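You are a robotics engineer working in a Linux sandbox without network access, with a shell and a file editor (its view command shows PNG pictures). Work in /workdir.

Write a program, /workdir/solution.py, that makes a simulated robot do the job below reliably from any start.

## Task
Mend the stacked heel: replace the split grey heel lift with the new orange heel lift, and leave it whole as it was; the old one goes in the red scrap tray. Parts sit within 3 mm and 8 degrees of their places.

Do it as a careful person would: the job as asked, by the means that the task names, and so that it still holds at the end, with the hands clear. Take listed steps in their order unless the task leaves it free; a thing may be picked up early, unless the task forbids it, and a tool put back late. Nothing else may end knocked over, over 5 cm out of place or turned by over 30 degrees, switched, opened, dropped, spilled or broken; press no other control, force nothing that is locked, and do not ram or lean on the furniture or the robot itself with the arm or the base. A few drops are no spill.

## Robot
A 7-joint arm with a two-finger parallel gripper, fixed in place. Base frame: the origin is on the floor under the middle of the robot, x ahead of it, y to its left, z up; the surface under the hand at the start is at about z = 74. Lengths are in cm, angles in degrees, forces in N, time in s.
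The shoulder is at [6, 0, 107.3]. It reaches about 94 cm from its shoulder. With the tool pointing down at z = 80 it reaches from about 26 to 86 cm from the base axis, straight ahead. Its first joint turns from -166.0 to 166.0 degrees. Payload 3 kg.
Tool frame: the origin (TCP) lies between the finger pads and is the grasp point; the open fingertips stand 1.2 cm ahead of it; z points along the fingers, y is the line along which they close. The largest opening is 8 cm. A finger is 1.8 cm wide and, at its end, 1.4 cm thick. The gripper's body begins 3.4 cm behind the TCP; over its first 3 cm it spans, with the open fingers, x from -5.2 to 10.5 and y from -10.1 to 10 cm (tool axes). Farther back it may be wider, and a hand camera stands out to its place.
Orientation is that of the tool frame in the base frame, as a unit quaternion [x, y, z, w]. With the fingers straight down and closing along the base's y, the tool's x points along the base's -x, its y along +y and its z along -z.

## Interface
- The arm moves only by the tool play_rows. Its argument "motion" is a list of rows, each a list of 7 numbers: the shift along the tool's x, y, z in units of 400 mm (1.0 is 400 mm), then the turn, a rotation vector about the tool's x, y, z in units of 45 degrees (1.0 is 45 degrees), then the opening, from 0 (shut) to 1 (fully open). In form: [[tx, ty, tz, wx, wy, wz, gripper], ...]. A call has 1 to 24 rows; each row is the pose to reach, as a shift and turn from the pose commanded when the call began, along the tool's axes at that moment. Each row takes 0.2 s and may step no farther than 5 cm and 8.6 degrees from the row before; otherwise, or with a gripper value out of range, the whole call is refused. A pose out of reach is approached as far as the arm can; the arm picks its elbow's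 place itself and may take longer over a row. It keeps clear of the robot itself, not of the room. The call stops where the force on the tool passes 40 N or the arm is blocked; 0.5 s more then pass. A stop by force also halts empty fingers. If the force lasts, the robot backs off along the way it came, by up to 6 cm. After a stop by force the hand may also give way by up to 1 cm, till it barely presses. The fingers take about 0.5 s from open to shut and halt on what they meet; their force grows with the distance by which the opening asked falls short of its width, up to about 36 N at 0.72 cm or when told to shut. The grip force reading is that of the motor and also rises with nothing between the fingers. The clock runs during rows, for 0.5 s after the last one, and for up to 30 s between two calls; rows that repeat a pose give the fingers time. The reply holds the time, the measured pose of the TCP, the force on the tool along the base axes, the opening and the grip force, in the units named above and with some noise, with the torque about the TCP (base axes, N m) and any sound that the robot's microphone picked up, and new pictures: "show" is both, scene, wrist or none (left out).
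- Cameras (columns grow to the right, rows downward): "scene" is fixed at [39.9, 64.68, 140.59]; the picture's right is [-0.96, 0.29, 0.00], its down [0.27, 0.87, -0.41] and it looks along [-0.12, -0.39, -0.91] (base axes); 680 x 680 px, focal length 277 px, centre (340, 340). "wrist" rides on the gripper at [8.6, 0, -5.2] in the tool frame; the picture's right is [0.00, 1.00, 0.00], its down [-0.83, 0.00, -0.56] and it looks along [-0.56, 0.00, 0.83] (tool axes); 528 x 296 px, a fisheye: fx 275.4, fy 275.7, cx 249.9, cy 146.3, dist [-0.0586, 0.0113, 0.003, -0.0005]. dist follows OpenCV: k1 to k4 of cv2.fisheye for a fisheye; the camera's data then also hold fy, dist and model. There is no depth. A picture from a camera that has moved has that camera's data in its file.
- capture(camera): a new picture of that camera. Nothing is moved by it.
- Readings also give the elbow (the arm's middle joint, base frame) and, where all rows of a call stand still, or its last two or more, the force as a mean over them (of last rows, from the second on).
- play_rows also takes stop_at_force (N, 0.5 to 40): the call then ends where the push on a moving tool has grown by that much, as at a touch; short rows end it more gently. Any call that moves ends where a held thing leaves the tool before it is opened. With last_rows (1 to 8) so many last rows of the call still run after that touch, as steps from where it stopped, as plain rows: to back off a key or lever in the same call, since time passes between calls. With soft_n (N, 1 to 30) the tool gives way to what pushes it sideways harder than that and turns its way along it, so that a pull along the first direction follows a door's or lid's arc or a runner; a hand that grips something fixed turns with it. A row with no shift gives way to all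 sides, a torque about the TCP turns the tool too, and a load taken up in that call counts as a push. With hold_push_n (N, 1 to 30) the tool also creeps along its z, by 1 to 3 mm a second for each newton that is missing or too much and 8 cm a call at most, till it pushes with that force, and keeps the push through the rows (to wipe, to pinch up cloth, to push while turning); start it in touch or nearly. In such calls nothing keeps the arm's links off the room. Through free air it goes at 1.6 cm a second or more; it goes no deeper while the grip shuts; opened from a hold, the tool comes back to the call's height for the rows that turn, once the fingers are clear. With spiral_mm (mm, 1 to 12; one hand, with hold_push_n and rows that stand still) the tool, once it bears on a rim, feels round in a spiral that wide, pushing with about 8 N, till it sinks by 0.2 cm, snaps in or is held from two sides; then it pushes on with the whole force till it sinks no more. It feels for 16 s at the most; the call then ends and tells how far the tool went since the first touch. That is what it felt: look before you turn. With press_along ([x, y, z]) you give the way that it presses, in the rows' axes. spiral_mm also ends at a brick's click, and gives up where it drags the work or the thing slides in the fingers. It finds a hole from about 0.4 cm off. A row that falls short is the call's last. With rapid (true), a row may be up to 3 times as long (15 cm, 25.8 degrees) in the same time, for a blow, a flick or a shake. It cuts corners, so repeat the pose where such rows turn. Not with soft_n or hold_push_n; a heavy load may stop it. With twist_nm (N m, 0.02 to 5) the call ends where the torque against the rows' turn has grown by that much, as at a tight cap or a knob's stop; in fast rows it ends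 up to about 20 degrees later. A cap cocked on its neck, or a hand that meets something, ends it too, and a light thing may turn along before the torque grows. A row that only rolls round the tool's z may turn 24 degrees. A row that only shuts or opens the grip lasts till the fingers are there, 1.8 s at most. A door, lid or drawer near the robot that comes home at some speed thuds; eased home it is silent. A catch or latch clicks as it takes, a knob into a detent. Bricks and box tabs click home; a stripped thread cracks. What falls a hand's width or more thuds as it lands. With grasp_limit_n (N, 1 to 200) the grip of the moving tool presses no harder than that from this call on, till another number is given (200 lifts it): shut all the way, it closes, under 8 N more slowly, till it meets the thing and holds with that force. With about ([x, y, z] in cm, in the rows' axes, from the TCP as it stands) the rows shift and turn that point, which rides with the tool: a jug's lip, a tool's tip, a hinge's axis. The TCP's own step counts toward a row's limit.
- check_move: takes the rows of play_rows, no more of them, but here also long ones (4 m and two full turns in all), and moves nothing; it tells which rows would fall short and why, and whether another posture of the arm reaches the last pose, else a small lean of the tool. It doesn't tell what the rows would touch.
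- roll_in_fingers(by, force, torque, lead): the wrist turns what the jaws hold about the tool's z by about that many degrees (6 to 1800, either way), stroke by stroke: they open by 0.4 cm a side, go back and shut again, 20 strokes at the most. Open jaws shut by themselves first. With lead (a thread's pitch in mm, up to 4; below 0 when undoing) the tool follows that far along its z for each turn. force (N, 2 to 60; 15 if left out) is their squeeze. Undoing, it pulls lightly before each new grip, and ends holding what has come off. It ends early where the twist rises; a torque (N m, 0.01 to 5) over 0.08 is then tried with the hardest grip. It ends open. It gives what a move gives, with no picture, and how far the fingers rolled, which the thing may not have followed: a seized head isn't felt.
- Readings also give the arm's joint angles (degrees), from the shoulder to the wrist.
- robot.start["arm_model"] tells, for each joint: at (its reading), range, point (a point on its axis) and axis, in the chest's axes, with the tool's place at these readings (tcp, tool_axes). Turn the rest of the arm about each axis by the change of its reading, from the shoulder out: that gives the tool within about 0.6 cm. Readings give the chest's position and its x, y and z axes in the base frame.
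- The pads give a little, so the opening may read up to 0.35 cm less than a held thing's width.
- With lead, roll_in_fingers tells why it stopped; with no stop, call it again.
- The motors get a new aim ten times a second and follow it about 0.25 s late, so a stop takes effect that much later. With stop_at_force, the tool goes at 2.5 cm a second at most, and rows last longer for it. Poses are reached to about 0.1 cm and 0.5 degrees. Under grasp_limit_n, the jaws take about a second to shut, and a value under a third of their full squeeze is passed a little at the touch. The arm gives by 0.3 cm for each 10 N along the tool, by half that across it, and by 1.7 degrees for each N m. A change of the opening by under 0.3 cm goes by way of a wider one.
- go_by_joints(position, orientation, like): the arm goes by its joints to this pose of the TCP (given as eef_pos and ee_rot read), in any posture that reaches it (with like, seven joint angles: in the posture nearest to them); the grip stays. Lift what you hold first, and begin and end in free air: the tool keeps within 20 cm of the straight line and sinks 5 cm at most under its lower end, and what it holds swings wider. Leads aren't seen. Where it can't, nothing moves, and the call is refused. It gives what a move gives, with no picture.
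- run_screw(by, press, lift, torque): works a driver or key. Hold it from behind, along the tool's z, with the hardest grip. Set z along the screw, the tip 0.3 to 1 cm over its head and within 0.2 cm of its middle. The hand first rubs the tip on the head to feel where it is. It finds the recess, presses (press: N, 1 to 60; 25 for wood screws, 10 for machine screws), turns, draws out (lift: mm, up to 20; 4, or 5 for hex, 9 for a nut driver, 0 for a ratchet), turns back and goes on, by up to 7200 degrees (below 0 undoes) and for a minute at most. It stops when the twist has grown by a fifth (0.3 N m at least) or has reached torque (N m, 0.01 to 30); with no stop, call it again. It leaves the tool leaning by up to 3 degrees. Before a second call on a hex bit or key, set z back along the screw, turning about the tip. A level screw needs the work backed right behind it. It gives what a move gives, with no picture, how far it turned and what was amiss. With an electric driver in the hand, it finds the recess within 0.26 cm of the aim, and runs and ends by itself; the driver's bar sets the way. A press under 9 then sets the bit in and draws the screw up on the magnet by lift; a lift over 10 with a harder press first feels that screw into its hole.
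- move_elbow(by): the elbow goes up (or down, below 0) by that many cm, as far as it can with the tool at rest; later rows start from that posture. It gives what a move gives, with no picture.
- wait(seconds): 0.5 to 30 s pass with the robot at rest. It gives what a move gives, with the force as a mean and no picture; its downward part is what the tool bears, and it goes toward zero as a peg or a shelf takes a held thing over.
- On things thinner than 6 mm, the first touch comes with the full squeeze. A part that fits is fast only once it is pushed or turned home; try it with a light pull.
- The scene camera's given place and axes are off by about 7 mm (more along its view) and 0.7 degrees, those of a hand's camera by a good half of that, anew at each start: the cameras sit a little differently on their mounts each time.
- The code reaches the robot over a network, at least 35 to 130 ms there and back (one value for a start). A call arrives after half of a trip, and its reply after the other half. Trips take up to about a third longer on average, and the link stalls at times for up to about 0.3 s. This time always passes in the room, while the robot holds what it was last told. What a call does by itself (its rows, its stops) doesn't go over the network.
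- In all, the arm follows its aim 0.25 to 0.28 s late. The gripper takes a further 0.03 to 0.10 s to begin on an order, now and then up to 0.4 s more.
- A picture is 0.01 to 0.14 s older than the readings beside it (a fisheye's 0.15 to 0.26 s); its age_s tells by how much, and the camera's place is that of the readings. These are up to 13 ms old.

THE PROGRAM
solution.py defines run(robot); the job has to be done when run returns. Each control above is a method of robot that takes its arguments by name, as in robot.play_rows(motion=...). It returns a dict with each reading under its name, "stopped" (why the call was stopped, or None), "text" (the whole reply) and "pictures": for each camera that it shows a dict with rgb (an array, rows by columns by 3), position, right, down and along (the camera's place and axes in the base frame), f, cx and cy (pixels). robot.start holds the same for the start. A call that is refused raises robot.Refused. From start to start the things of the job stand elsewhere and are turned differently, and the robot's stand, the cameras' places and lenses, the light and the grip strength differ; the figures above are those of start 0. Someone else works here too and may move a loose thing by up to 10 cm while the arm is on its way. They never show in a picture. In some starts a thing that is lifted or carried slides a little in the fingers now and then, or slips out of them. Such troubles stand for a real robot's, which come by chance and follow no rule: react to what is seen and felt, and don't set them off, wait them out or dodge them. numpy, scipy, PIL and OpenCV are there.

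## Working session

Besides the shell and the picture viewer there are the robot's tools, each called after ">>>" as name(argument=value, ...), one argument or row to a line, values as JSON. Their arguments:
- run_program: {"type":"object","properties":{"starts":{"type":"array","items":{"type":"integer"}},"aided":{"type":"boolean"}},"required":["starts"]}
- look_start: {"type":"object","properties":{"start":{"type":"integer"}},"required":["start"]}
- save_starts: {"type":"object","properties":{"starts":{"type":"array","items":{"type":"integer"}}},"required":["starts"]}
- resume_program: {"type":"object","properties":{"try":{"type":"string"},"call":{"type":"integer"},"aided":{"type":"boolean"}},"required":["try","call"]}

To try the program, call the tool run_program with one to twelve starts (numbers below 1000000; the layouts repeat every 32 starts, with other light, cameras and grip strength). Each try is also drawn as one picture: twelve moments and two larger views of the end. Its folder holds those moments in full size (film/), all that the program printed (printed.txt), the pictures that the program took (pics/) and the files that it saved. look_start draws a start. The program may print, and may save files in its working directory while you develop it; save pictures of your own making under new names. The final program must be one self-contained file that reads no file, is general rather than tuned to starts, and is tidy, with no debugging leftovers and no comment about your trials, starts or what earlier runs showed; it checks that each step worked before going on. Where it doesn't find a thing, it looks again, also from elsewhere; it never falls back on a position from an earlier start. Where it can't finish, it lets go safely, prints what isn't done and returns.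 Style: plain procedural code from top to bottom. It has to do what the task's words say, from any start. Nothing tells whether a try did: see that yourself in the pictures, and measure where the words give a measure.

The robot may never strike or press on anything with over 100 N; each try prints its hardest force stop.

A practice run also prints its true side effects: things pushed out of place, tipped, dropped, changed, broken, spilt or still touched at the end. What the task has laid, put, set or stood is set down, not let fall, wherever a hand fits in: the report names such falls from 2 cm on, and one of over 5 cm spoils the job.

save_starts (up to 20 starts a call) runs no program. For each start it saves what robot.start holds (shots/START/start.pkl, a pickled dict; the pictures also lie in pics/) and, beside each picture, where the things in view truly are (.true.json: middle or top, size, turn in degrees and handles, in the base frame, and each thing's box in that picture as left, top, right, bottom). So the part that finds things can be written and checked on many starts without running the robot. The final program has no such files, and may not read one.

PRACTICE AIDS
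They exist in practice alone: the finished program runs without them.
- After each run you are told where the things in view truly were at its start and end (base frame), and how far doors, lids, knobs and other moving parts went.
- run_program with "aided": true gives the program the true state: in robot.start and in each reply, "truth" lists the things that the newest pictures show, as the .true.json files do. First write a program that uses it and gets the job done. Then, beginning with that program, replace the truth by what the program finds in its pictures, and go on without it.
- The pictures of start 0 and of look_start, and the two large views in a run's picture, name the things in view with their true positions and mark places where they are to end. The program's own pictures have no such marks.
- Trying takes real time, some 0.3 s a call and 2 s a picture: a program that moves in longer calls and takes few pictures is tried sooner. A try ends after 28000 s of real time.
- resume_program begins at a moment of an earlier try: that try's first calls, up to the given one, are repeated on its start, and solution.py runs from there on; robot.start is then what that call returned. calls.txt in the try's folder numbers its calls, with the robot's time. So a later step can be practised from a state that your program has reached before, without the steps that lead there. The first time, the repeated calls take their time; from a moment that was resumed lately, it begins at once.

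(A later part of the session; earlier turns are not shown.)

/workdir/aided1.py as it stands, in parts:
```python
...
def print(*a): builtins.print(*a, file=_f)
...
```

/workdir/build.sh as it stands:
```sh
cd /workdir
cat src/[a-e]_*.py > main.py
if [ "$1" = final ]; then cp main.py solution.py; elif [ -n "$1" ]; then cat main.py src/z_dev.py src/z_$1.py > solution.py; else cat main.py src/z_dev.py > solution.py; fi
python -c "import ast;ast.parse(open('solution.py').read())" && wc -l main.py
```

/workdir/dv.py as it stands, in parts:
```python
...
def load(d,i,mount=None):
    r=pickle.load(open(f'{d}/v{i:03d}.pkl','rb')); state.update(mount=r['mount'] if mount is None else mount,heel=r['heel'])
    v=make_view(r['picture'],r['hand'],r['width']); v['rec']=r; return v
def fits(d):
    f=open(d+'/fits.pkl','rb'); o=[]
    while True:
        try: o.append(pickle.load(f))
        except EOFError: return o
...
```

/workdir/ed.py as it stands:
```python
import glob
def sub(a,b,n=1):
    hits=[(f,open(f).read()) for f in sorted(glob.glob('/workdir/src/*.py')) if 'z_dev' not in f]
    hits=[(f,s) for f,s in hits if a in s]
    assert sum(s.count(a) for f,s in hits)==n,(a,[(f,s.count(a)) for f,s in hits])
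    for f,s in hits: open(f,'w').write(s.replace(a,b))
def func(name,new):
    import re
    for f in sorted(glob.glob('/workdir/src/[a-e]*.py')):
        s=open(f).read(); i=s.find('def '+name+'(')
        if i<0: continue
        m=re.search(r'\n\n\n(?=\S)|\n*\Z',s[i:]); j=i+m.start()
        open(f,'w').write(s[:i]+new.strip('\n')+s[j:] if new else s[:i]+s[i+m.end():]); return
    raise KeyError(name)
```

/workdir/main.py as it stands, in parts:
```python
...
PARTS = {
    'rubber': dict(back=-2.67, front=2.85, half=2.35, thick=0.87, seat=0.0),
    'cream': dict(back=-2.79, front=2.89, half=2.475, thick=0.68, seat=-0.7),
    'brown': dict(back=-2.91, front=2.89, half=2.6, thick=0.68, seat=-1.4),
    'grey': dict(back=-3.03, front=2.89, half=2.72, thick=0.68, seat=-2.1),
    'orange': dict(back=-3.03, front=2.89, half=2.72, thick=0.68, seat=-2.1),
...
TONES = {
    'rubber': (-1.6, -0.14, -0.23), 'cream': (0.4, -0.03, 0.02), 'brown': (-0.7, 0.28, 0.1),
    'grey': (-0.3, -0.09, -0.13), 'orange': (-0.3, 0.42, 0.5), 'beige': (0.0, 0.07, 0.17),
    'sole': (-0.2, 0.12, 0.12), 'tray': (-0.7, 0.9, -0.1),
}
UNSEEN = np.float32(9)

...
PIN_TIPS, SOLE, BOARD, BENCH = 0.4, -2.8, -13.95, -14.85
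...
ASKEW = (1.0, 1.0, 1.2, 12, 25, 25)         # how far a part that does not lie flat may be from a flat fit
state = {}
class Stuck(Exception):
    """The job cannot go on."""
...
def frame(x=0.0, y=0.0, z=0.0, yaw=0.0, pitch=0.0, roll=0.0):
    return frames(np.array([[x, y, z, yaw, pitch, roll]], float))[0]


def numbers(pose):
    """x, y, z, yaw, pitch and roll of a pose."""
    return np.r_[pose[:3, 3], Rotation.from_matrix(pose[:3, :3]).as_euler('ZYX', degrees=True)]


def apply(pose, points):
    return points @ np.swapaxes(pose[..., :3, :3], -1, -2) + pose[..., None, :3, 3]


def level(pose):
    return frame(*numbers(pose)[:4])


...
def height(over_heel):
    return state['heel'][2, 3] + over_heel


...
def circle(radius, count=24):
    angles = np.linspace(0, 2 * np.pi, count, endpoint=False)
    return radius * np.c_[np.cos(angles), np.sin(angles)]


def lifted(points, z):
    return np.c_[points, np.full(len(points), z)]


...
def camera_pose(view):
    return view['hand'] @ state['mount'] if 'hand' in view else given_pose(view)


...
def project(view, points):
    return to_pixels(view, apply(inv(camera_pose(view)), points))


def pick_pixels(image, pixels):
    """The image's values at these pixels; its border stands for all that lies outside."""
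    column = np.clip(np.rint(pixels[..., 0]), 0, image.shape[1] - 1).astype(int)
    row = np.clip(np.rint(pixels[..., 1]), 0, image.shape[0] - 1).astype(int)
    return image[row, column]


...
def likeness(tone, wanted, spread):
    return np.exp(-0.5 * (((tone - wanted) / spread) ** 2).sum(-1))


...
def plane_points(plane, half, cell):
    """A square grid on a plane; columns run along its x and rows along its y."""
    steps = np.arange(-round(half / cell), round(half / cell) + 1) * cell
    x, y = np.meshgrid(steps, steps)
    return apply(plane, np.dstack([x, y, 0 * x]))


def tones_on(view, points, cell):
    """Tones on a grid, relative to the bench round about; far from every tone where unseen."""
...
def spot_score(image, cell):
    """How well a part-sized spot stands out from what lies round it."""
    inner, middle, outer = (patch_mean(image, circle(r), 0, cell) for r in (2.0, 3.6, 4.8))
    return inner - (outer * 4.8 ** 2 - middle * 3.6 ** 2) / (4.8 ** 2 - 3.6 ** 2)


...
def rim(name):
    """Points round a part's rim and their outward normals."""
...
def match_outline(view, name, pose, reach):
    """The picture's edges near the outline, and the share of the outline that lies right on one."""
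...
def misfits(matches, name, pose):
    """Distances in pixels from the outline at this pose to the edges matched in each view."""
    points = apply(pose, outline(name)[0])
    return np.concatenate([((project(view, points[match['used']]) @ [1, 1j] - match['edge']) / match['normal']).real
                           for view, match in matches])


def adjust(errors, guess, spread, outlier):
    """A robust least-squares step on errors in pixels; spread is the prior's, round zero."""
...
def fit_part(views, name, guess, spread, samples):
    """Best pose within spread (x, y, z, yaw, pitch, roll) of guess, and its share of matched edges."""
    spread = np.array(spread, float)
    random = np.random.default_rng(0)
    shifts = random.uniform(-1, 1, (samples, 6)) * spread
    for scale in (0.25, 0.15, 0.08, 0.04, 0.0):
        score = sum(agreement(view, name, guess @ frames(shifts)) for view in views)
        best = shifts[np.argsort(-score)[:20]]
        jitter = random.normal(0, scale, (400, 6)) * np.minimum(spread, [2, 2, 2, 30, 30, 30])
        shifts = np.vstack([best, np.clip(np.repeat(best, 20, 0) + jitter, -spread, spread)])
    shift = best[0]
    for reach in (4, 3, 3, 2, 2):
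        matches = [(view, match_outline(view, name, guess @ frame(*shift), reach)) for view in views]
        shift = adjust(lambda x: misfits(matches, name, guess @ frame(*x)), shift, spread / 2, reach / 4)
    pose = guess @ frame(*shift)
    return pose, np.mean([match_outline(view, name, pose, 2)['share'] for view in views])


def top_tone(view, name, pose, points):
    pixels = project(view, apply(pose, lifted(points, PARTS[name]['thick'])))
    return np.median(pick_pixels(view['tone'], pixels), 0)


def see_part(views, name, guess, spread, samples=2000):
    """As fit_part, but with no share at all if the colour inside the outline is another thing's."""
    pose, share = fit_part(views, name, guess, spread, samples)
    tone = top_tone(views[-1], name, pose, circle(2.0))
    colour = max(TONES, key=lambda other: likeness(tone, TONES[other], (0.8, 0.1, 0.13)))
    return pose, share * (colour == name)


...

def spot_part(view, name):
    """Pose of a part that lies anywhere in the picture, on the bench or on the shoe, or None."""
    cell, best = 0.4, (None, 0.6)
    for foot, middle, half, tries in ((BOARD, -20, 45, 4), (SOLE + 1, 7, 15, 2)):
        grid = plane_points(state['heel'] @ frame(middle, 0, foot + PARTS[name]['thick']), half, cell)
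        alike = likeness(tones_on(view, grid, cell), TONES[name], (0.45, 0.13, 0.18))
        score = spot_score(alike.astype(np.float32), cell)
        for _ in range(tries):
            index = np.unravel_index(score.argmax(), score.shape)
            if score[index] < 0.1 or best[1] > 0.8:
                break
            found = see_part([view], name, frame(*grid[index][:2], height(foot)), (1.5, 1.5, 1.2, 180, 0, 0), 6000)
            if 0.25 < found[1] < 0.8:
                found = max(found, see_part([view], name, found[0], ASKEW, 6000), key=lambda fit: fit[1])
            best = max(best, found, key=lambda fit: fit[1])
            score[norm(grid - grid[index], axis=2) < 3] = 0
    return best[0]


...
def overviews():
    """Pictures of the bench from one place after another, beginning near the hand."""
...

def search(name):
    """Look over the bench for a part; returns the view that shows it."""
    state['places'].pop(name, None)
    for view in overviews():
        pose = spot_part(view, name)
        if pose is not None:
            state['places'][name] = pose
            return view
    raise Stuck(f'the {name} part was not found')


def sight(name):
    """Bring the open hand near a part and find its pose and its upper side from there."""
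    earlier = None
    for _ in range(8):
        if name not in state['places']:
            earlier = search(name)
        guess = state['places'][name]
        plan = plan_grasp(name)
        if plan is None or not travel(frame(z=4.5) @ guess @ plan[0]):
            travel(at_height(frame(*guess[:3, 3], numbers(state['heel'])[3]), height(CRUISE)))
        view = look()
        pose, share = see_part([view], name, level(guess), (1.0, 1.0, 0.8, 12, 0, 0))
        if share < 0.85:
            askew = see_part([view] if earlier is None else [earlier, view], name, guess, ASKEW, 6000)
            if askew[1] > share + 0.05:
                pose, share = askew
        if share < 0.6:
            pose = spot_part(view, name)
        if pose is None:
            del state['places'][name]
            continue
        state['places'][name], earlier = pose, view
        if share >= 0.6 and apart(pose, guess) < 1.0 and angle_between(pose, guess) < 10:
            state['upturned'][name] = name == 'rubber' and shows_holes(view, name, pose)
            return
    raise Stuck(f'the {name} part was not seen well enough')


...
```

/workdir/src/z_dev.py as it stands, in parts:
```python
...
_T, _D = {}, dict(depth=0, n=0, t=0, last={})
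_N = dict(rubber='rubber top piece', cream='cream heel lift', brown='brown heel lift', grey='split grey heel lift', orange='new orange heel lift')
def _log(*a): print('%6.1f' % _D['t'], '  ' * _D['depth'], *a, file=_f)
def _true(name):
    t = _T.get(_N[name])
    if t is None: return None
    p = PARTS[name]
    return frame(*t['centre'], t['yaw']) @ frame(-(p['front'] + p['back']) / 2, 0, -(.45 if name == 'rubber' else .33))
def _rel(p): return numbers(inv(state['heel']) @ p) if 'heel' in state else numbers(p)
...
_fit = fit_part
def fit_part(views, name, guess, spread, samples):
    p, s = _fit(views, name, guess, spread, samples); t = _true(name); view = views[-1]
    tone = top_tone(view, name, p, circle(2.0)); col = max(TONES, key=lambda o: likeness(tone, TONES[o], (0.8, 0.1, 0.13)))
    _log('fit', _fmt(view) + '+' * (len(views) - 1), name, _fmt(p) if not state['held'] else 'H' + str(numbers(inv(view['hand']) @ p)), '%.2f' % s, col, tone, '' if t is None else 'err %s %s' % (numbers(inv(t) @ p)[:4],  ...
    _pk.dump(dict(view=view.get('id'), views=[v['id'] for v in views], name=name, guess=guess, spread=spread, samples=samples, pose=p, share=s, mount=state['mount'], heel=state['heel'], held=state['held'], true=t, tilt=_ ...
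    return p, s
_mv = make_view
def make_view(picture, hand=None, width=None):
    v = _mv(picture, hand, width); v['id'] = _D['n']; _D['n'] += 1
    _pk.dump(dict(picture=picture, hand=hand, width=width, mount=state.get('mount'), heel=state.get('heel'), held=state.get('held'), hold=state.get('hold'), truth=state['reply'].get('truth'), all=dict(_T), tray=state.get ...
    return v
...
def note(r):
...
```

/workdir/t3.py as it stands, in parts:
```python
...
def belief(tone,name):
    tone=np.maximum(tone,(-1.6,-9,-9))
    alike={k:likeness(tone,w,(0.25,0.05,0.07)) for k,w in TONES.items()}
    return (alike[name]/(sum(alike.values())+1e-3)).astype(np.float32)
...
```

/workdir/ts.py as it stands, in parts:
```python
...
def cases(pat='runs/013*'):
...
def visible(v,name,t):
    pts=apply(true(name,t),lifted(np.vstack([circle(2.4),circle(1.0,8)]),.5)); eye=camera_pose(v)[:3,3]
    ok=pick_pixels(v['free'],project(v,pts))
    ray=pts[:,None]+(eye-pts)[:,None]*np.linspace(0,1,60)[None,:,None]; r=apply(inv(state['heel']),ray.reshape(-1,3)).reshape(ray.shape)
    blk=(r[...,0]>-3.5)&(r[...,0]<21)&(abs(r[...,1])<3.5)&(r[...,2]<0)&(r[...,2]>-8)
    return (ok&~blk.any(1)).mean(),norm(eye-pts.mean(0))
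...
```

```bash
cd /workdir && python - <<'E'
from ed import *
sub("""    'rubber': (-1.6, -0.14, -0.23), 'cream': (0.4, -0.03, 0.02), 'brown': (-0.7, 0.28, 0.1),
    'grey': (-0.3, -0.09, -0.13), 'orange': (-0.3, 0.42, 0.5), 'beige': (0.0, 0.07, 0.17),
    'sole': (-0.2, 0.12, 0.12), 'tray': (-0.7, 0.9, -0.1),
}
""","""    'rubber': (-1.6, -0.14, -0.23), 'cream': (0.4, -0.045, 0.0), 'brown': (-0.6, 0.27, 0.1),
    'grey': (-0.3, -0.09, -0.13), 'orange': (-0.2, 0.4, 0.5), 'beige': (0.0, 0.07, 0.17),
    'sole': (-0.2, 0.12, 0.12), 'tray': (-0.7, 0.9, -0.1),
}
BACKDROP = {'bench': (0.0, 0.0, 0.0), 'stand': (-1.0, -0.28, -0.16), 'leaflet': (0.5, -0.13, -0.22)}
""")
sub('''def make_view(''','''def belief(tone, name):
    """How likely each tone is to be that thing's rather than another's."""
    tone = np.maximum(tone, (TONES['rubber'][0], -np.inf, -np.inf))
    alike = {key: likeness(tone, wanted, (0.25, 0.05, 0.07)) for key, wanted in {**TONES, **BACKDROP}.items()}
    return (alike[name] / (sum(alike.values()) + 1e-3)).astype(np.float32)


def make_view(''')
sub("""    shift = best[0]
    for reach in (4, 3, 3, 2, 2):
        matches = [(view, match_outline(view, name, guess @ frame(*shift), reach)) for view in views]
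        shift = adjust(lambda x: misfits(matches, name, guess @ frame(*x)), shift, spread / 2, reach / 4)
    pose = guess @ frame(*shift)
    return pose, np.mean([match_outline(view, name, pose, 2)['share'] for view in views])
""","""    fits = []
    for shift in (best[0], np.zeros(6)):
        for reach in (4, 3, 3, 2, 2):
            matches = [(view, match_outline(view, name, guess @ frame(*shift), reach)) for view in views]
            shift = adjust(lambda x: misfits(matches, name, guess @ frame(*x)), shift, spread / 2, reach / 4)
        pose = guess @ frame(*shift)
        fits.append((pose, np.mean([match_outline(view, name, pose, 2)['share'] for view in views])))
    return best_of(*fits)
""")
sub('''def fit_part(''','''def best_of(*fits):
    return max(fits, key=lambda fit: fit[1])


def fit_part(''')
func('spot_part','''
def stands_out(view, name, pose):
    """How far a part at this pose is of one colour and its surroundings of others; 0 if it hardly shows."""
    (points, normals), thick = rim(name), PARTS[name]['thick']
    inside, above, below = (project(view, apply(pose, lifted(ring, z))) for ring, z in
                            ((0.8 * points, thick), (points + 0.5 * normals, thick), (points + 0.5 * normals, 0.0)))
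    eye = (inv(pose) @ camera_pose(view))[:3, 3]
    if eye[2] < 0.35 * norm(eye) or pick_pixels(view['free'], above).mean() < 0.7:
        return 0.0
    own = top_tone(view, name, pose, circle(2.0))
    inside, above, below = (likeness(pick_pixels(view['tone'], pixels), own, (0.22, 0.05, 0.07))
                            for pixels in (inside, above, below))
    return np.mean(inside - np.minimum(above, below))


def spot_part(view, name):
    """Pose and score of the likeliest sighting of a part, on the bench or on the shoe."""
    cell, best = 0.4, (None, 0.0)
    for foot, near, far, half in ((BOARD, -35, 22, 42), (SOLE + 1, -3, 20, 3.5)):
        plane = state['heel'] @ frame(z=foot + PARTS[name]['thick'])
        grid = plane_points(plane, 45, cell)
        x, y, _ = np.moveaxis(apply(inv(plane), grid), -1, 0)
        within = (near < x) & (x < far) & (abs(y) < half) & (norm(grid - camera_pose(view)[:3, 3], axis=2) < 55)
        score = spot_score(belief(tones_on(view, grid, cell), name), cell) * within
        for _ in range(3):
            index = np.unravel_index(score.argmax(), score.shape)
            if score[index] < 0.25 or best[1] > 0.6:
                break
            pose, share = see_part([view], name, frame(*grid[index][:2], height(foot)), (1.5, 1.5, 1.2, 180, 0, 0), 6000)
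            if 0 < share < 0.8:
                pose, share = best_of((pose, share + 0.05), see_part([view], name, pose, ASKEW, 6000))
            best = best_of(best, (pose, share * stands_out(view, name, pose)))
            score[norm(grid - grid[index], axis=2) < 3] = 0
    return best
''')
func('search','''
def search(name):
    """Look over the bench for a part; returns the view that shows it best."""
    state['places'].pop(name, None)
    best = (None, 0.2, None)
    for view in overviews():
        best = best_of(best, (*spot_part(view, name), view))
        if best[1] > 0.45:
            break
    if best[0] is None:
        raise Stuck(f'the {name} part was not found')
    state['places'][name] = best[0]
    return best[2]
''')
sub("""        if share < 0.85:
            askew = see_part([view] if earlier is None else [earlier, view], name, guess, ASKEW, 6000)
            if askew[1] > share + 0.05:
                pose, share = askew
        if share < 0.6:
            pose = spot_part(view, name)
        if pose is None:
            del state['places'][name]
            continue
""","""        if share < 0.85:
            askew = see_part([view] if earlier is None else [earlier, view], name, guess, ASKEW, 6000)
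            if askew[1] > share + 0.05:
                pose, share = askew
        if share < 0.6:
            pose, score = spot_part(view, name)
            if score < 0.35:
                del state['places'][name]
                continue
""")
E
sh build.sh; cat > t7.py <<'E'
from ts import *
import time
t0=time.time(); out=[]
for n,(v,T) in enumerate(cases()):
    if n%4!=int(sys.argv[1]): continue
    for name,t in T.items():
        if name=='orange': continue
        vis,dist=visible(v,name,t); tp=project(v,np.array([t['centre']]))[0]
        p,s=spot_part(v,name)
        e=norm(project(v,apply(p,np.array([[0,0,.35]])))[0]-tp)/275*dist if p is not None else 0
        if e>2.5 and s>.25: print('false',v['tag'],name,'%.2f'%s,numbers(inv(state['heel'])@p))
        if vis>.95 and dist<48: out.append((s if e<2.5 else 0)>.45)
for d,i in (('runs/012_start9',17),('runs/012_start9',18),('runs/012_start8',37),('runs/012_start25',11),('runs/012_start7',11)):
    if sys.argv[1]=='1': break
    v=load(d,i); p,s=spot_part(v,'cream' if i>11 else 'orange'); print(d,i,numbers(inv(state['heel'])@p),s)
print(np.mean(out),len(out),time.time()-t0)
E
export OMP_NUM_THREADS=1 OPENBLAS_NUM_THREADS=1; python t7.py 0 & python t7.py 1; wait
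```

```text
1036 main.py
Still running in the background as job /tmp/bash_jobs.1000/3862810fd438 (pid 4042).
```

```bash
cd /workdir && cat > src/z_drop.py <<'E'


# ---- practice only: let carried parts fall at random moments, to exercise the recovery
_H = dict(at=None, left=5, rng=None, was=None)
_play = play
def play(rows, **options):
    if _H['rng'] is None: _H['rng'] = np.random.default_rng(int(state['robot'].start['pictures']['scene']['rgb'].sum()) + 1)
    if state['held'] != _H['was']:
        _H['was'] = state['held']; _H['at'] = None
        if state['held'] and _H['left'] and _H['rng'].random() < .55: _H['at'] = _D['t'] + _H['rng'].uniform(.6, 8)
    if state['held'] and _H['at'] is not None:
        rows = list(rows); k = max(int((_H['at'] - _D['t']) / .2), 0)
        if k < len(rows):
            wide = min(state['width'] + .8, 8) / 8
            motion = [[*map(float, row), state['opening'] if i < k else wide] for i, row in enumerate((rows + rows[-1:])[:k + 3][:24])]
            name = state['held']; state['held'] = _H['was'] = None; _H['left'] -= 1
            note(state['robot'].play_rows(motion=motion, **{k: v for k, v in options.items() if k == 'stop_at_force'}))
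            _log('NOTE drop', name, _rel(state['hand']))
            raise Slipped
    return _play(rows, **options)
_sight = sight
def sight(name):
    _sight(name); t = _true(name)
    if t is not None: _log('SEEN', name, _rel(state['places'][name]), 'err', numbers(inv(t) @ level(state['places'][name]))[:4], 'tilt', _T[_N[name]]['tilt'])
E
sleep 200; cat /tmp/bash_jobs.1000/3862810fd438/stdout
```

```text
1036 main.py
false 10:20 rubber 0.30 [  2.19  -2.77 -15.21   1.87   0.     0.  ]
false 10:20 cream 0.26 [ -2.79 -31.89 -14.29 -95.7  -10.98  -5.44]
false 14:20 cream 0.29 [ 19.53 -32.63 -13.82 -90.57   0.     0.  ]
false 14:24 cream 0.33 [   5.06    4.02   -1.85 -178.72    0.      0.  ]
false 19:17 cream 0.34 [ -2.78  -9.5  -13.26  93.09  -3.46 -43.76]
false 19:21 cream 0.32 [ 19.39 -32.43 -13.74 -90.32   0.     0.  ]
false 20:24 cream 0.34 [  -2.29  -33.19  -13.09 -178.29   17.5    -1.03]
false 20:32 cream 0.31 [ 19.95 -32.5  -14.08  90.94   0.     0.  ]
false 22:35 cream 0.27 [ 22.62  -1.12 -13.17 102.12  -1.43  -4.22]
false 24:34 rubber 0.31 [  17.32   -1.76  -14.05 -176.75    0.66    3.53]
false 26:15 cream 0.29 [ 20.95 -33.38 -14.92 -89.58   0.     0.  ]
0.8198198198198198 111 732.0086786746979
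false 12:17 cream 0.25 [ 18.77 -32.18 -13.21  -0.48   0.     0.  ]
false 14:19 cream 0.27 [ 18.86 -30.96 -13.19 -95.48  -5.65  -6.86]
false 19:16 cream 0.30 [ 19.89 -32.55 -14.05  93.12  -2.74   4.57]
false 19:32 cream 0.33 [ 19.4  -31.86 -13.77  89.33   0.     0.  ]
false 20:27 grey 0.32 [-34.67   5.51 -15.05  91.49   0.     0.  ]
false 22:22 cream 0.35 [ 5.31 -2.91 -1.51 -8.53 -7.07 -8.35]
false 23:27 cream 0.30 [ 19.64 -31.31 -14.05  83.01   8.51   2.21]
false 23:35 cream 0.26 [  3.27  14.93 -14.81  89.58   0.     0.  ]
false 24:37 rubber 0.25 [ 16.84  -1.85 -13.63 147.32   0.     0.  ]
false 26:18 cream 0.30 [ 19.46 -32.42 -13.6  -90.48   0.     0.  ]
false 26:22 cream 0.33 [  5.84  -2.6   -1.61 -19.68  -5.48  -1.16]
false 27:36 cream 0.29 [ 19.42 -32.48 -13.72 -90.75   0.     0.  ]
runs/012_start9 17 [-14.54   9.81 -14.8   -1.54   6.98   0.11] 0.8845725173634611
runs/012_start9 18 [-14.8    9.86 -15.13  -0.65   0.     0.  ] 0.838559830001062
runs/012_start8 37 [-14.63  10.33 -14.53  -0.39   6.55  -0.83] 0.8156079837452538
runs/012_start25 11 [  7.59 -16.82 -12.98  -0.12   0.     0.  ] 0.6673669427354118
runs/012_start7 11 [  8.11 -17.15 -13.4    4.87  -8.58  -1.39] 0.567830103855929
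0.8823529411764706 102 760.0692155361176
```

```bash
cd /workdir && python - <<'E'
from ed import *
sub("if score < 0.35:","if score < 0.4:")
E
sh build.sh drop; cat > s2.py <<'E'
import sys,re
for d in sys.argv[1:]:
    L=[re.sub(' +',' ',l.strip()) for l in open(d+'/log.txt')]
    print('==',d,L[-1][:28],'|',open(d+'/printed.txt').read().strip()[:110])
    after=False
    for l in L:
        if 'NOTE' in l or 'STOP' in l: after=True; print('  ',l[:130]); continue
        if any(k in l for k in ('pick -> False','Traceback','Error','FLIP','turn_over','set_down -> False')): print('      ',l[:150]); continue
        if after and ('SEEN' in l or re.search(r' pick \w',l) and '0.7 0. 1.28' not in l): print('      ',l[:150])
        if 'bring' in l or 'pick -> True' in l: after=False
        if 'MOVED' in l and not any(k in l for k in ('lift','piece')): print('      ',l[:150])
E
```

```text
1036 main.py
```

>>> run_program(
  starts=[8,9,10,11,12,14,17,28,29,30,31,33],
  aided=true,
)

```text
start 8: the program ran to its end; ended at 594 s after 278 calls; force stops 0; side effects: hl worn was dropped, not set down; picture: runs/014_start8/film.png
truly, at the start (base frame, cm): beige heel lift middle [40.4, 60.2, 86.3], turned 45.0 degrees; new orange heel lift middle [58.1, 53.9, 76.0], turned 45.0 degrees; brown heel lift middle [40.5, 60.3, 87.7], turned 45.0 degrees; cream heel lift middle [40.5, 60.3, 88.4], turned 45.0 degrees; rubber top piece middle [40.6, 60.4, 89.3], turned 45.0 degrees; split grey heel lift middle [40.5, 60.3, 87.0], turned 45.0 degrees; scrap top [67.3, 46.1, 75.3], turned -45.0 degrees; heeling stand middle [46.8, 66.6, 82.1], turned 45.0 degrees
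truly, at the end (base frame, cm): beige heel lift middle [40.5, 60.2, 86.3], turned 45.0 degrees; new orange heel lift middle [58.1, 53.9, 76.0], turned 45.0 degrees; brown heel lift middle [16.5, 64.7, 74.3], turned 45.0 degrees; cream heel lift middle [29.6, 58.5, 74.3], turned 45.0 degrees; rubber top piece middle [37.7, 43.5, 74.4], turned 45.0 degrees; split grey heel lift middle [63.4, 47.5, 77.4], turned -45.0 degrees; scrap top [67.3, 46.1, 75.3], turned -45.0 degrees; red scrap tray middle [67.3, 46.1, 76.3], turned -45.0 degrees; heeling stand middle [46.8, 66.6, 82.1], turned 45.0 degrees; heel board middle [46.8, 66.6, 74.8], turned -45.0 degrees; heel leaflet middle [69.3, 83.5, 87.3], turned -43.0 degrees
Stopped: the grey part was not seen well enough. Not done: scrap the grey lift; stack the orange, brown, cream and rubber parts; press the rubber home.

start 9: the program ran to its end; ended at 657 s after 412 calls; force stops 0; side effects: none; picture: runs/014_start9/film.png
truly, at the start (base frame, cm): beige heel lift middle [40.4, 46.1, 86.3], turned 45.0 degrees; new orange heel lift middle [58.1, 39.8, 76.0], turned 45.0 degrees; brown heel lift middle [40.5, 46.2, 87.7], turned 45.0 degrees; cream heel lift middle [40.5, 46.2, 88.4], turned 45.0 degrees; rubber top piece middle [40.6, 46.3, 89.3], turned 45.0 degrees; split grey heel lift middle [40.4, 46.1, 87.0], turned 45.0 degrees; scrap top [67.3, 32.0, 75.3], turned -45.0 degrees; heeling stand middle [46.8, 52.5, 82.1], turned 45.0 degrees
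truly, at the end (base frame, cm): beige heel lift middle [40.4, 46.1, 86.3], turned 45.0 degrees; new orange heel lift middle [40.6, 46.1, 87.0], turned 45.0 degrees; brown heel lift middle [40.6, 46.1, 87.7], turned 45.0 degrees; cream heel lift middle [40.5, 46.2, 88.4], turned 45.0 degrees; rubber top piece middle [40.6, 46.3, 89.3], turned 45.0 degrees; split grey heel lift middle [66.8, 32.0, 75.6], turned -45.0 degrees; scrap top [67.3, 32.0, 75.3], turned -45.0 degrees; heeling stand middle [46.8, 52.5, 82.1], turned 45.0 degrees; heel board middle [46.8, 52.5, 74.8], turned -45.0 degrees; red scrap tray middle [67.3, 32.0, 76.3], turned -45.0 degrees; heel leaflet middle [69.5, 68.6, 87.3], turned -46.0 degrees
The heel is mended and the split lift is in the scrap tray.

start 10: the program ran to its end; ended at 385 s after 241 calls; force stops 0; side effects: none; picture: runs/014_start10/film.png
truly, at the start (base frame, cm): beige heel lift middle [33.3, 67.3, 86.3], turned 45.0 degrees; new orange heel lift middle [51.1, 61.0, 76.0], turned 45.0 degrees; brown heel lift middle [33.4, 67.4, 87.7], turned 45.0 degrees; cream heel lift middle [33.5, 67.4, 88.4], turned 45.0 degrees; rubber top piece middle [33.5, 67.5, 89.3], turned 45.0 degrees; split grey heel lift middle [33.4, 67.3, 87.0], turned 45.0 degrees; scrap top [60.2, 53.2, 75.3], turned -45.0 degrees
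truly, at the end (base frame, cm): beige heel lift middle [33.4, 67.3, 86.3], turned 45.0 degrees; new orange heel lift middle [51.1, 61.0, 76.0], turned 45.0 degrees; brown heel lift middle [16.3, 64.4, 74.3], turned 45.0 degrees; cream heel lift middle [7.9, 66.0, 74.3], turned -70.0 degrees; rubber top piece middle [30.7, 50.4, 74.4], turned 45.0 degrees; split grey heel lift middle [23.4, 57.4, 74.3], turned 45.0 degrees; scrap top [60.2, 53.2, 75.3], turned -45.0 degrees; heeling stand middle [39.7, 73.7, 82.1], turned 45.0 degrees; heel board middle [39.7, 73.7, 74.8], turned -45.0 degrees
Stopped: the grey lift could not be laid in the tray. Not done: scrap the grey lift; stack the orange, brown, cream and rubber parts; press the rubber home.

start 11: the program ran to its end; ended at 753 s after 496 calls; force stops 1, the hardest at 40 N; side effects: none; picture: runs/014_start11/film.png
truly, at the start (base frame, cm): beige heel lift middle [40.4, 46.1, 86.3], turned 45.0 degrees; new orange heel lift middle [58.1, 39.8, 76.0], turned 45.0 degrees; brown heel lift middle [40.5, 46.2, 87.7], turned 45.0 degrees; cream heel lift middle [40.5, 46.2, 88.4], turned 45.0 degrees; rubber top piece middle [40.6, 46.2, 89.3], turned 45.0 degrees; split grey heel lift middle [40.5, 46.1, 87.0], turned 45.0 degrees; scrap top [67.3, 32.0, 75.3], turned -45.0 degrees; heeling stand middle [46.8, 52.5, 82.1], turned 45.0 degrees; heel board middle [46.8, 52.5, 74.8], turned -45.0 degrees
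truly, at the end (base frame, cm): beige heel lift middle [40.4, 46.1, 86.3], turned 46.0 degrees; new orange heel lift middle [40.5, 46.1, 87.0], turned 45.0 degrees; brown heel lift middle [40.6, 46.1, 87.7], turned 45.0 degrees; cream heel lift middle [40.6, 46.3, 88.4], turned 46.0 degrees; rubber top piece middle [39.5, 31.7, 74.4], turned 12.0 degrees; split grey heel lift middle [66.9, 32.2, 75.6], turned -45.0 degrees; scrap top [67.3, 32.0, 75.3], turned -45.0 degrees; heeling stand middle [46.8, 52.5, 82.1], turned 45.0 degrees; heel board middle [46.8, 52.5, 74.8], turned -45.0 degrees; red scrap tray middle [67.3, 32.0, 76.3], turned -45.0 degrees
Stopped: the rubber part was not found. Not done: stack the orange, brown, cream and rubber parts; press the rubber home.

start 12: the program ran to its end; ended at 422 s after 284 calls; force stops 0; side effects: hl worn was dropped, not set down; picture: runs/014_start12/film.png
truly, at the start (base frame, cm): beige heel lift middle [40.4, 60.2, 86.3], turned 45.0 degrees; new orange heel lift middle [58.1, 53.9, 76.0], turned 45.0 degrees; brown heel lift middle [40.5, 60.3, 87.7], turned 45.0 degrees; cream heel lift middle [40.5, 60.3, 88.4], turned 45.0 degrees; rubber top piece middle [40.6, 60.4, 89.3], turned 45.0 degrees; split grey heel lift middle [40.5, 60.3, 87.0], turned 45.0 degrees; scrap top [67.3, 46.1, 75.3], turned -45.0 degrees
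truly, at the end (base frame, cm): beige heel lift middle [40.4, 60.3, 86.3], turned 45.0 degrees; new orange heel lift middle [40.4, 60.3, 87.0], turned 45.0 degrees; brown heel lift middle [40.5, 60.4, 87.7], turned 45.0 degrees; cream heel lift middle [40.6, 60.4, 88.4], turned 45.0 degrees; rubber top piece middle [40.6, 60.4, 89.3], turned 45.0 degrees; split grey heel lift middle [66.3, 46.6, 75.6], turned -46.0 degrees; scrap top [67.3, 46.1, 75.3], turned -45.0 degrees; heeling stand middle [46.8, 66.6, 82.1], turned 45.0 degrees; heel board middle [46.8, 66.6, 74.8], turned -45.0 degrees; red scrap tray middle [67.3, 46.1, 76.3], turned -45.0 degrees; heel leaflet middle [61.1, 90.2, 87.3], turned -43.0 degrees
The heel is mended and the split lift is in the scrap tray.

start 14: the program ran to its end; ended at 501 s after 333 calls; force stops 0; side effects: none; picture: runs/014_start14/film.png
truly, at the start (base frame, cm): beige heel lift middle [76.2, 24.0, 86.3], turned 0.0 degrees; new orange heel lift middle [84.2, 7.0, 76.0], turned 0.0 degrees; brown heel lift middle [76.3, 24.0, 87.7], turned 0.0 degrees; cream heel lift middle [76.4, 24.0, 88.4], turned 0.0 degrees; rubber top piece middle [76.4, 24.0, 89.3], turned 0.0 degrees; split grey heel lift middle [76.2, 24.0, 87.0], turned 0.0 degrees; scrap top [85.2, -5.0, 75.3], turned -90.0 degrees
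truly, at the end (base frame, cm): beige heel lift middle [76.2, 24.1, 86.3], turned 0.0 degrees; new orange heel lift middle [76.3, 24.0, 87.0], turned 0.0 degrees; brown heel lift middle [76.4, 24.0, 87.7], turned 0.0 degrees; cream heel lift middle [76.4, 23.9, 88.4], turned 0.0 degrees; rubber top piece middle [76.4, 24.0, 89.3], turned 0.0 degrees; split grey heel lift middle [85.0, -4.7, 75.6], turned -89.0 degrees; scrap top [85.2, -5.0, 75.3], turned -90.0 degrees; heeling stand middle [85.2, 24.0, 82.1], turned 0.0 degrees; heel board middle [85.2, 24.0, 74.8], turned -90.0 degrees; red scrap tray middle [85.2, -5.0, 76.3], turned -90.0 degrees; heel leaflet middle [113.4, 30.4, 87.3], turned -90.0 degrees
The heel is mended and the split lift is in the scrap tray.

start 17: the program ran to its end; ended at 586 s after 405 calls; force stops 0; side effects: none; picture: runs/014_start17/film.png
truly, at the start (base frame, cm): beige heel lift middle [40.4, 60.2, 86.3], turned 45.0 degrees; new orange heel lift middle [58.1, 53.9, 76.0], turned 45.0 degrees; brown heel lift middle [40.5, 60.3, 87.7], turned 45.0 degrees; cream heel lift middle [40.5, 60.3, 88.4], turned 45.0 degrees; rubber top piece middle [40.6, 60.4, 89.3], turned 45.0 degrees; split grey heel lift middle [40.5, 60.3, 87.0], turned 45.0 degrees; scrap top [67.3, 46.1, 75.3], turned -45.0 degrees
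truly, at the end (base frame, cm): beige heel lift middle [40.4, 60.3, 86.3], turned 45.0 degrees; new orange heel lift middle [40.5, 60.4, 87.0], turned 45.0 degrees; brown heel lift middle [40.5, 60.3, 87.7], turned 45.0 degrees; cream heel lift middle [40.6, 60.3, 88.4], turned 45.0 degrees; rubber top piece middle [40.6, 60.4, 89.3], turned 45.0 degrees; split grey heel lift middle [67.1, 46.0, 75.6], turned -45.0 degrees; scrap top [67.3, 46.1, 75.3], turned -45.0 degrees; heeling stand middle [46.8, 66.6, 82.1], turned 45.0 degrees; heel board middle [46.8, 66.6, 74.8], turned -45.0 degrees; red scrap tray middle [67.3, 46.1, 76.3], turned -45.0 degrees; heel leaflet middle [71.1, 82.2, 87.3], turned -44.0 degrees
The heel is mended and the split lift is in the scrap tray.

start 28: the program ran to its end; ended at 476 s after 310 calls; force stops 0; side effects: hl worn was dropped, not set down; picture: runs/014_start28/film.png
truly, at the start (base frame, cm): beige heel lift middle [36.9, 63.8, 86.3], turned 45.0 degrees; new orange heel lift middle [54.6, 57.5, 76.0], turned 45.0 degrees; brown heel lift middle [36.9, 63.9, 87.7], turned 45.0 degrees; cream heel lift middle [37.0, 63.9, 88.4], turned 45.0 degrees; rubber top piece middle [37.0, 63.9, 89.3], turned 45.0 degrees; split grey heel lift middle [36.9, 63.8, 87.0], turned 45.0 degrees; scrap top [63.8, 49.7, 75.3], turned -45.0 degrees; heeling stand middle [43.2, 70.2, 82.1], turned 45.0 degrees
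truly, at the end (base frame, cm): beige heel lift middle [36.9, 63.8, 86.3], turned 45.0 degrees; new orange heel lift middle [36.9, 63.9, 87.0], turned 45.0 degrees; brown heel lift middle [37.0, 63.9, 87.7], turned 45.0 degrees; cream heel lift middle [37.1, 63.9, 88.4], turned 45.0 degrees; rubber top piece middle [37.0, 63.9, 89.3], turned 45.0 degrees; split grey heel lift middle [62.7, 50.5, 75.6], turned -45.0 degrees; scrap top [63.8, 49.7, 75.3], turned -45.0 degrees; heeling stand middle [43.2, 70.2, 82.1], turned 45.0 degrees; heel board middle [43.2, 70.2, 74.8], turned -45.0 degrees; red scrap tray middle [63.8, 49.7, 76.3], turned -45.0 degrees; heel leaflet middle [62.2, 90.0, 87.3], turned -48.0 degrees
The heel is mended and the split lift is in the scrap tray.

start 29: the program ran to its end; ended at 430 s after 289 calls; force stops 0; side effects: none; picture: runs/014_start29/film.png
truly, at the start (base frame, cm): beige heel lift middle [76.2, 24.0, 86.3], turned 0.0 degrees; new orange heel lift middle [84.2, 7.0, 76.0], turned 0.0 degrees; brown heel lift middle [76.3, 24.0, 87.7], turned 0.0 degrees; cream heel lift middle [76.3, 24.0, 88.4], turned 0.0 degrees; rubber top piece middle [76.4, 24.0, 89.3], turned 0.0 degrees; split grey heel lift middle [76.2, 24.0, 87.0], turned 0.0 degrees; scrap top [85.2, -5.0, 75.3], turned -90.0 degrees
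truly, at the end (base frame, cm): beige heel lift middle [76.2, 24.1, 86.3], turned 0.0 degrees; new orange heel lift middle [76.2, 24.0, 87.0], turned 0.0 degrees; brown heel lift middle [76.3, 24.0, 87.7], turned 0.0 degrees; cream heel lift middle [76.4, 24.0, 88.4], turned 0.0 degrees; rubber top piece middle [76.4, 24.0, 89.3], turned 0.0 degrees; split grey heel lift middle [84.9, -4.5, 75.6], turned -90.0 degrees; scrap top [85.2, -5.0, 75.3], turned -90.0 degrees; heeling stand middle [85.2, 24.0, 82.1], turned 0.0 degrees; heel board middle [85.2, 24.0, 74.8], turned -90.0 degrees; red scrap tray middle [85.2, -5.0, 76.3], turned -90.0 degrees; heel leaflet middle [113.5, 26.8, 87.3], turned -87.0 degrees
The heel is mended and the split lift is in the scrap tray.

start 30: the program ran to its end; ended at 446 s after 291 calls; force stops 0; side effects: none; picture: runs/014_start30/film.png
truly, at the start (base frame, cm): beige heel lift middle [29.8, 63.8, 86.3], turned 45.0 degrees; new orange heel lift middle [47.5, 57.5, 76.0], turned 45.0 degrees; brown heel lift middle [29.9, 63.9, 87.7], turned 45.0 degrees; cream heel lift middle [29.9, 63.9, 88.4], turned 45.0 degrees; rubber top piece middle [30.0, 63.9, 89.3], turned 45.0 degrees; split grey heel lift middle [29.8, 63.8, 87.0], turned 45.0 degrees; scrap top [56.7, 49.7, 75.3], turned -45.0 degrees
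truly, at the end (base frame, cm): beige heel lift middle [29.8, 63.8, 86.3], turned 45.0 degrees; new orange heel lift middle [29.8, 63.8, 87.0], turned 45.0 degrees; brown heel lift middle [30.0, 63.9, 87.7], turned 45.0 degrees; cream heel lift middle [29.9, 63.9, 88.4], turned 45.0 degrees; rubber top piece middle [30.0, 63.9, 89.3], turned 45.0 degrees; split grey heel lift middle [56.3, 49.8, 75.6], turned -45.0 degrees; scrap top [56.7, 49.7, 75.3], turned -45.0 degrees; heeling stand middle [36.2, 70.2, 82.1], turned 45.0 degrees; heel board middle [36.2, 70.2, 74.8], turned -45.0 degrees; red scrap tray middle [56.7, 49.7, 76.3], turned -45.0 degrees; heel leaflet middle [59.2, 86.4, 87.3], turned -43.0 degrees
The heel is mended and the split lift is in the scrap tray.

start 31: the program ran to its end; ended at 397 s after 256 calls; force stops 0; side effects: none; picture: runs/014_start31/film.png
truly, at the start (base frame, cm): beige heel lift middle [33.3, 53.2, 86.3], turned 45.0 degrees; new orange heel lift middle [51.1, 46.9, 76.0], turned 45.0 degrees; brown heel lift middle [33.4, 53.2, 87.7], turned 45.0 degrees; cream heel lift middle [33.5, 53.3, 88.4], turned 45.0 degrees; rubber top piece middle [33.5, 53.3, 89.3], turned 45.0 degrees; split grey heel lift middle [33.4, 53.2, 87.0], turned 45.0 degrees; scrap top [60.2, 39.1, 75.3], turned -45.0 degrees
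truly, at the end (base frame, cm): beige heel lift middle [33.3, 53.2, 86.3], turned 45.0 degrees; new orange heel lift middle [33.3, 53.2, 87.0], turned 45.0 degrees; brown heel lift middle [33.4, 53.3, 87.7], turned 45.0 degrees; cream heel lift middle [33.4, 53.2, 88.4], turned 45.0 degrees; rubber top piece middle [33.5, 53.3, 89.3], turned 45.0 degrees; split grey heel lift middle [59.8, 39.4, 75.6], turned -45.0 degrees; scrap top [60.2, 39.1, 75.3], turned -45.0 degrees; heeling stand middle [39.7, 59.6, 82.1], turned 45.0 degrees; heel board middle [39.7, 59.6, 74.8], turned -45.0 degrees; red scrap tray middle [60.2, 39.1, 76.3], turned -45.0 degrees; heel leaflet middle [60.4, 78.3, 87.3], turned -48.0 degrees
The heel is mended and the split lift is in the scrap tray.

start 33: the program ran to its end; ended at 507 s after 339 calls; force stops 0; side effects: none; picture: runs/014_start33/film.png
truly, at the start (base frame, cm): beige heel lift middle [33.3, 60.2, 86.3], turned 45.0 degrees; new orange heel lift middle [51.1, 53.9, 76.0], turned 45.0 degrees; brown heel lift middle [33.4, 60.3, 87.7], turned 45.0 degrees; cream heel lift middle [33.5, 60.4, 88.4], turned 45.0 degrees; rubber top piece middle [33.5, 60.4, 89.3], turned 45.0 degrees; split grey heel lift middle [33.4, 60.3, 87.0], turned 45.0 degrees; scrap top [60.2, 46.1, 75.3], turned -45.0 degrees
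truly, at the end (base frame, cm): beige heel lift middle [33.3, 60.3, 86.3], turned 45.0 degrees; new orange heel lift middle [33.4, 60.3, 87.0], turned 45.0 degrees; brown heel lift middle [33.5, 60.3, 87.7], turned 45.0 degrees; cream heel lift middle [33.5, 60.4, 88.4], turned 45.0 degrees; rubber top piece middle [33.5, 60.4, 89.3], turned 45.0 degrees; split grey heel lift middle [60.0, 46.4, 75.6], turned -46.0 degrees; scrap top [60.2, 46.1, 75.3], turned -45.0 degrees; heeling stand middle [39.7, 66.6, 82.1], turned 45.0 degrees; heel board middle [39.7, 66.6, 74.8], turned -45.0 degrees; red scrap tray middle [60.2, 46.1, 76.3], turned -45.0 degrees; heel leaflet middle [65.6, 81.4, 87.3], turned -47.0 degrees
The heel is mended and the split lift is in the scrap tray.
```

```bash
cd /workdir && python s2.py runs/014_start{8,10,11} | cut -c1-170
```

```text
== runs/014_start8 594.1 END real 1095 s heel [ | Stopped: the grey part was not seen well enough. Not done: scrap the grey lift; stack the orange, brown, cream
   108.6 NOTE drop cream [-11.03 8.33 2.82 -0.05 -0.15 0.06]
       126.0 SEEN cream [ -9.13 6.34 -14.76 0.19 0. 0. ] err [-0. -0.03 0.19 -0.24] tilt 0
   190.4 NOTE drop grey [ 8.47 -28.74 2.8 -90.37 -0.21 0.09]
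== runs/014_start10 384.7 END real 811 s heel [3 | Stopped: the grey lift could not be laid in the tray. Not done: scrap the grey lift; stack the orange, brown, 
   105.7 NOTE drop cream [-2.62 2.37 2.88 -0.01 0.34 -0.23]
       118.3 SEEN cream [-0.01 0.03 -0.74 -0.03 0. 0. ] err [-0.05 0.02 0.1 0.01] tilt 0
   131.8 NOTE drop cream [-5.13 4.06 2.88 -0.01 -0.18 0.42]
       165.5 SEEN cream [ -19.01 17.18 -14.8 -114.91 0. 0. ] err [-0.07 -0.01 0.14 0.13] tilt 0
   187.7 NOTE drop brown [-2.83 2.42 3.02 -0.01 -0.02 -0.26]
       201.9 SEEN brown [ 0.04 -0.03 -1.44 -0.3 0. 0. ] err [ 0.01 0.03 0.1 -0.26] tilt 0
   215.2 STOP stopped in row 5: the held thing left the tool; the commanded pose is now the measured one [33.94, 67.89, 91.14] 1.56
       230.7 SEEN brown [-0.04 -0.01 -1.36 -2.28 0. 0. ] err [-0. -0.02 0.18 -0.24] tilt 0
   245.6 NOTE drop brown [-2.88 2.49 2.97 0.35 0.27 0.24]
       259.3 SEEN brown [-0.04 0. -1.39 -2.06 -0.12 -0.46] err [-0. -0.01 0.15 -0.02] tilt 0
== runs/014_start11 752.8 END real 1306 s heel [ | Stopped: the rubber part was not found. Not done: stack the orange, brown, cream and rubber parts; press the r
   71.3 NOTE drop rubber [-13.22 -9.87 2.92 0.04 -0.17 -0.19]
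       81.6 SEEN rubber [-13.94 -9.87 -14.83 -0.03 0. 0. ] err [-0.04 0.04 0.12 0.11] tilt 0
   300.2 NOTE drop cream [-4.92 3.96 2.73 0. 0.53 0.22]
       315.5 SEEN cream [ -8.44 6.12 -14.81 -5.94 0. 0. ] err [-0.01 0.05 0.12 0.19] tilt 0
   328.2 NOTE drop cream [-7.68 5.9 -1.14 -5.73 -0.33 0.25]
       345.2 SEEN cream [ -8.49 5.85 -14.82 -4.36 0. 0. ] err [ 0.02 -0. 0.11 -0.22] tilt 0
   364.7 NOTE drop cream [1.38 0.07 2.25 0.05 1. 0.29]
       377.6 SEEN cream [ -0.58 0.4 0.3 1.32 0.76 -23.79] err [-0.04 -0.12 0.13 0.45] tilt 24
   427.0 NOTE drop rubber [ 0.78 -0.05 2.99 -0.11 -0.02 -0.26]
       449.9 FLIP [-0.48 -0.49] 169
       449.9 SEEN rubber [ -7.26 -5.52 -14.35 -90.16 -0.14 11.35] err [-0. 0.1 0.1 -0.02] tilt 169
       449.9 pick rubber [ 0.09 0. 1.28 -90. 0. 0. ] 5.52 gap 0.84
   464.1 STOP stopped in row 3: the held thing left the tool; the commanded pose is now the measured one [39.13, 36.97, 76.88] 0.0
       497.5 FLIP [-0.56 -0.55] 167
       497.5 SEEN rubber [ -6.74 -4.81 -14.32 -88.05 -0.71 13.1 ] err [0. 0.06 0.03 0.08] tilt 167
       497.5 pick rubber [ 0.09 -0.2 1.44 90. -12. 0. ] 5.52 gap 0.73
       534.7 FLIP [-1.11 -1.12] 180
       546.9 turn_over
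   558.3 STOP stopped in row 8: the held thing left the tool; the commanded pose is now the measured one [39.9, 30.8, 80.84] 0.01
       585.7 FLIP [-0.47 -0.46] 180
       585.7 SEEN rubber [-10.84 -7.76 -14.82 -49.17 0. 0. ] err [ 0.07 0.01 0.13 -0.03] tilt 180
       585.7 pick rubber [ 0.32 -0.26 1.28 -130. 0. 0. ] 6.01 gap 0.56
   595.2 STOP stopped in row 11: the force on the tool passed its limit at 40 N (the readings are from after the stop); the [38.78, 3
       620.8 FLIP [-0.94 -1.01] 180
       635.2 turn_over
   682.7 STOP stopped in row 8: the held thing left the tool; the commanded pose is now the measured one [42.64, 27.75, 84.54] 0.0
       697.6 SEEN rubber [ -12.49 -12.85 -14.79 -117.38 0. 0. ] err [ 0.05 0.03 0.16 -0.24] tilt 0
       697.6 pick rubber [ 0.32 -0.26 1.28 -130. 0. 0. ] 6.01 gap 0.59
   710.1 STOP stopped in row 3: the held thing left the tool; the commanded pose is now the measured one [40.63, 28.04, 76.47] 0.01
       726.2 SEEN rubber [ -12.28 -12.7 -14.79 -117.85 0. 0. ] err [0. 0.09 0.16 0.28] tilt 0
       726.2 pick rubber [ 0.32 -0.26 1.28 -130. 0. 0. ] 6.01 gap 0.59
   748.6 STOP stopped in row 9: the held thing left the tool; the commanded pose is now the measured one [38.25, 29.02, 81.39] 0.0
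```

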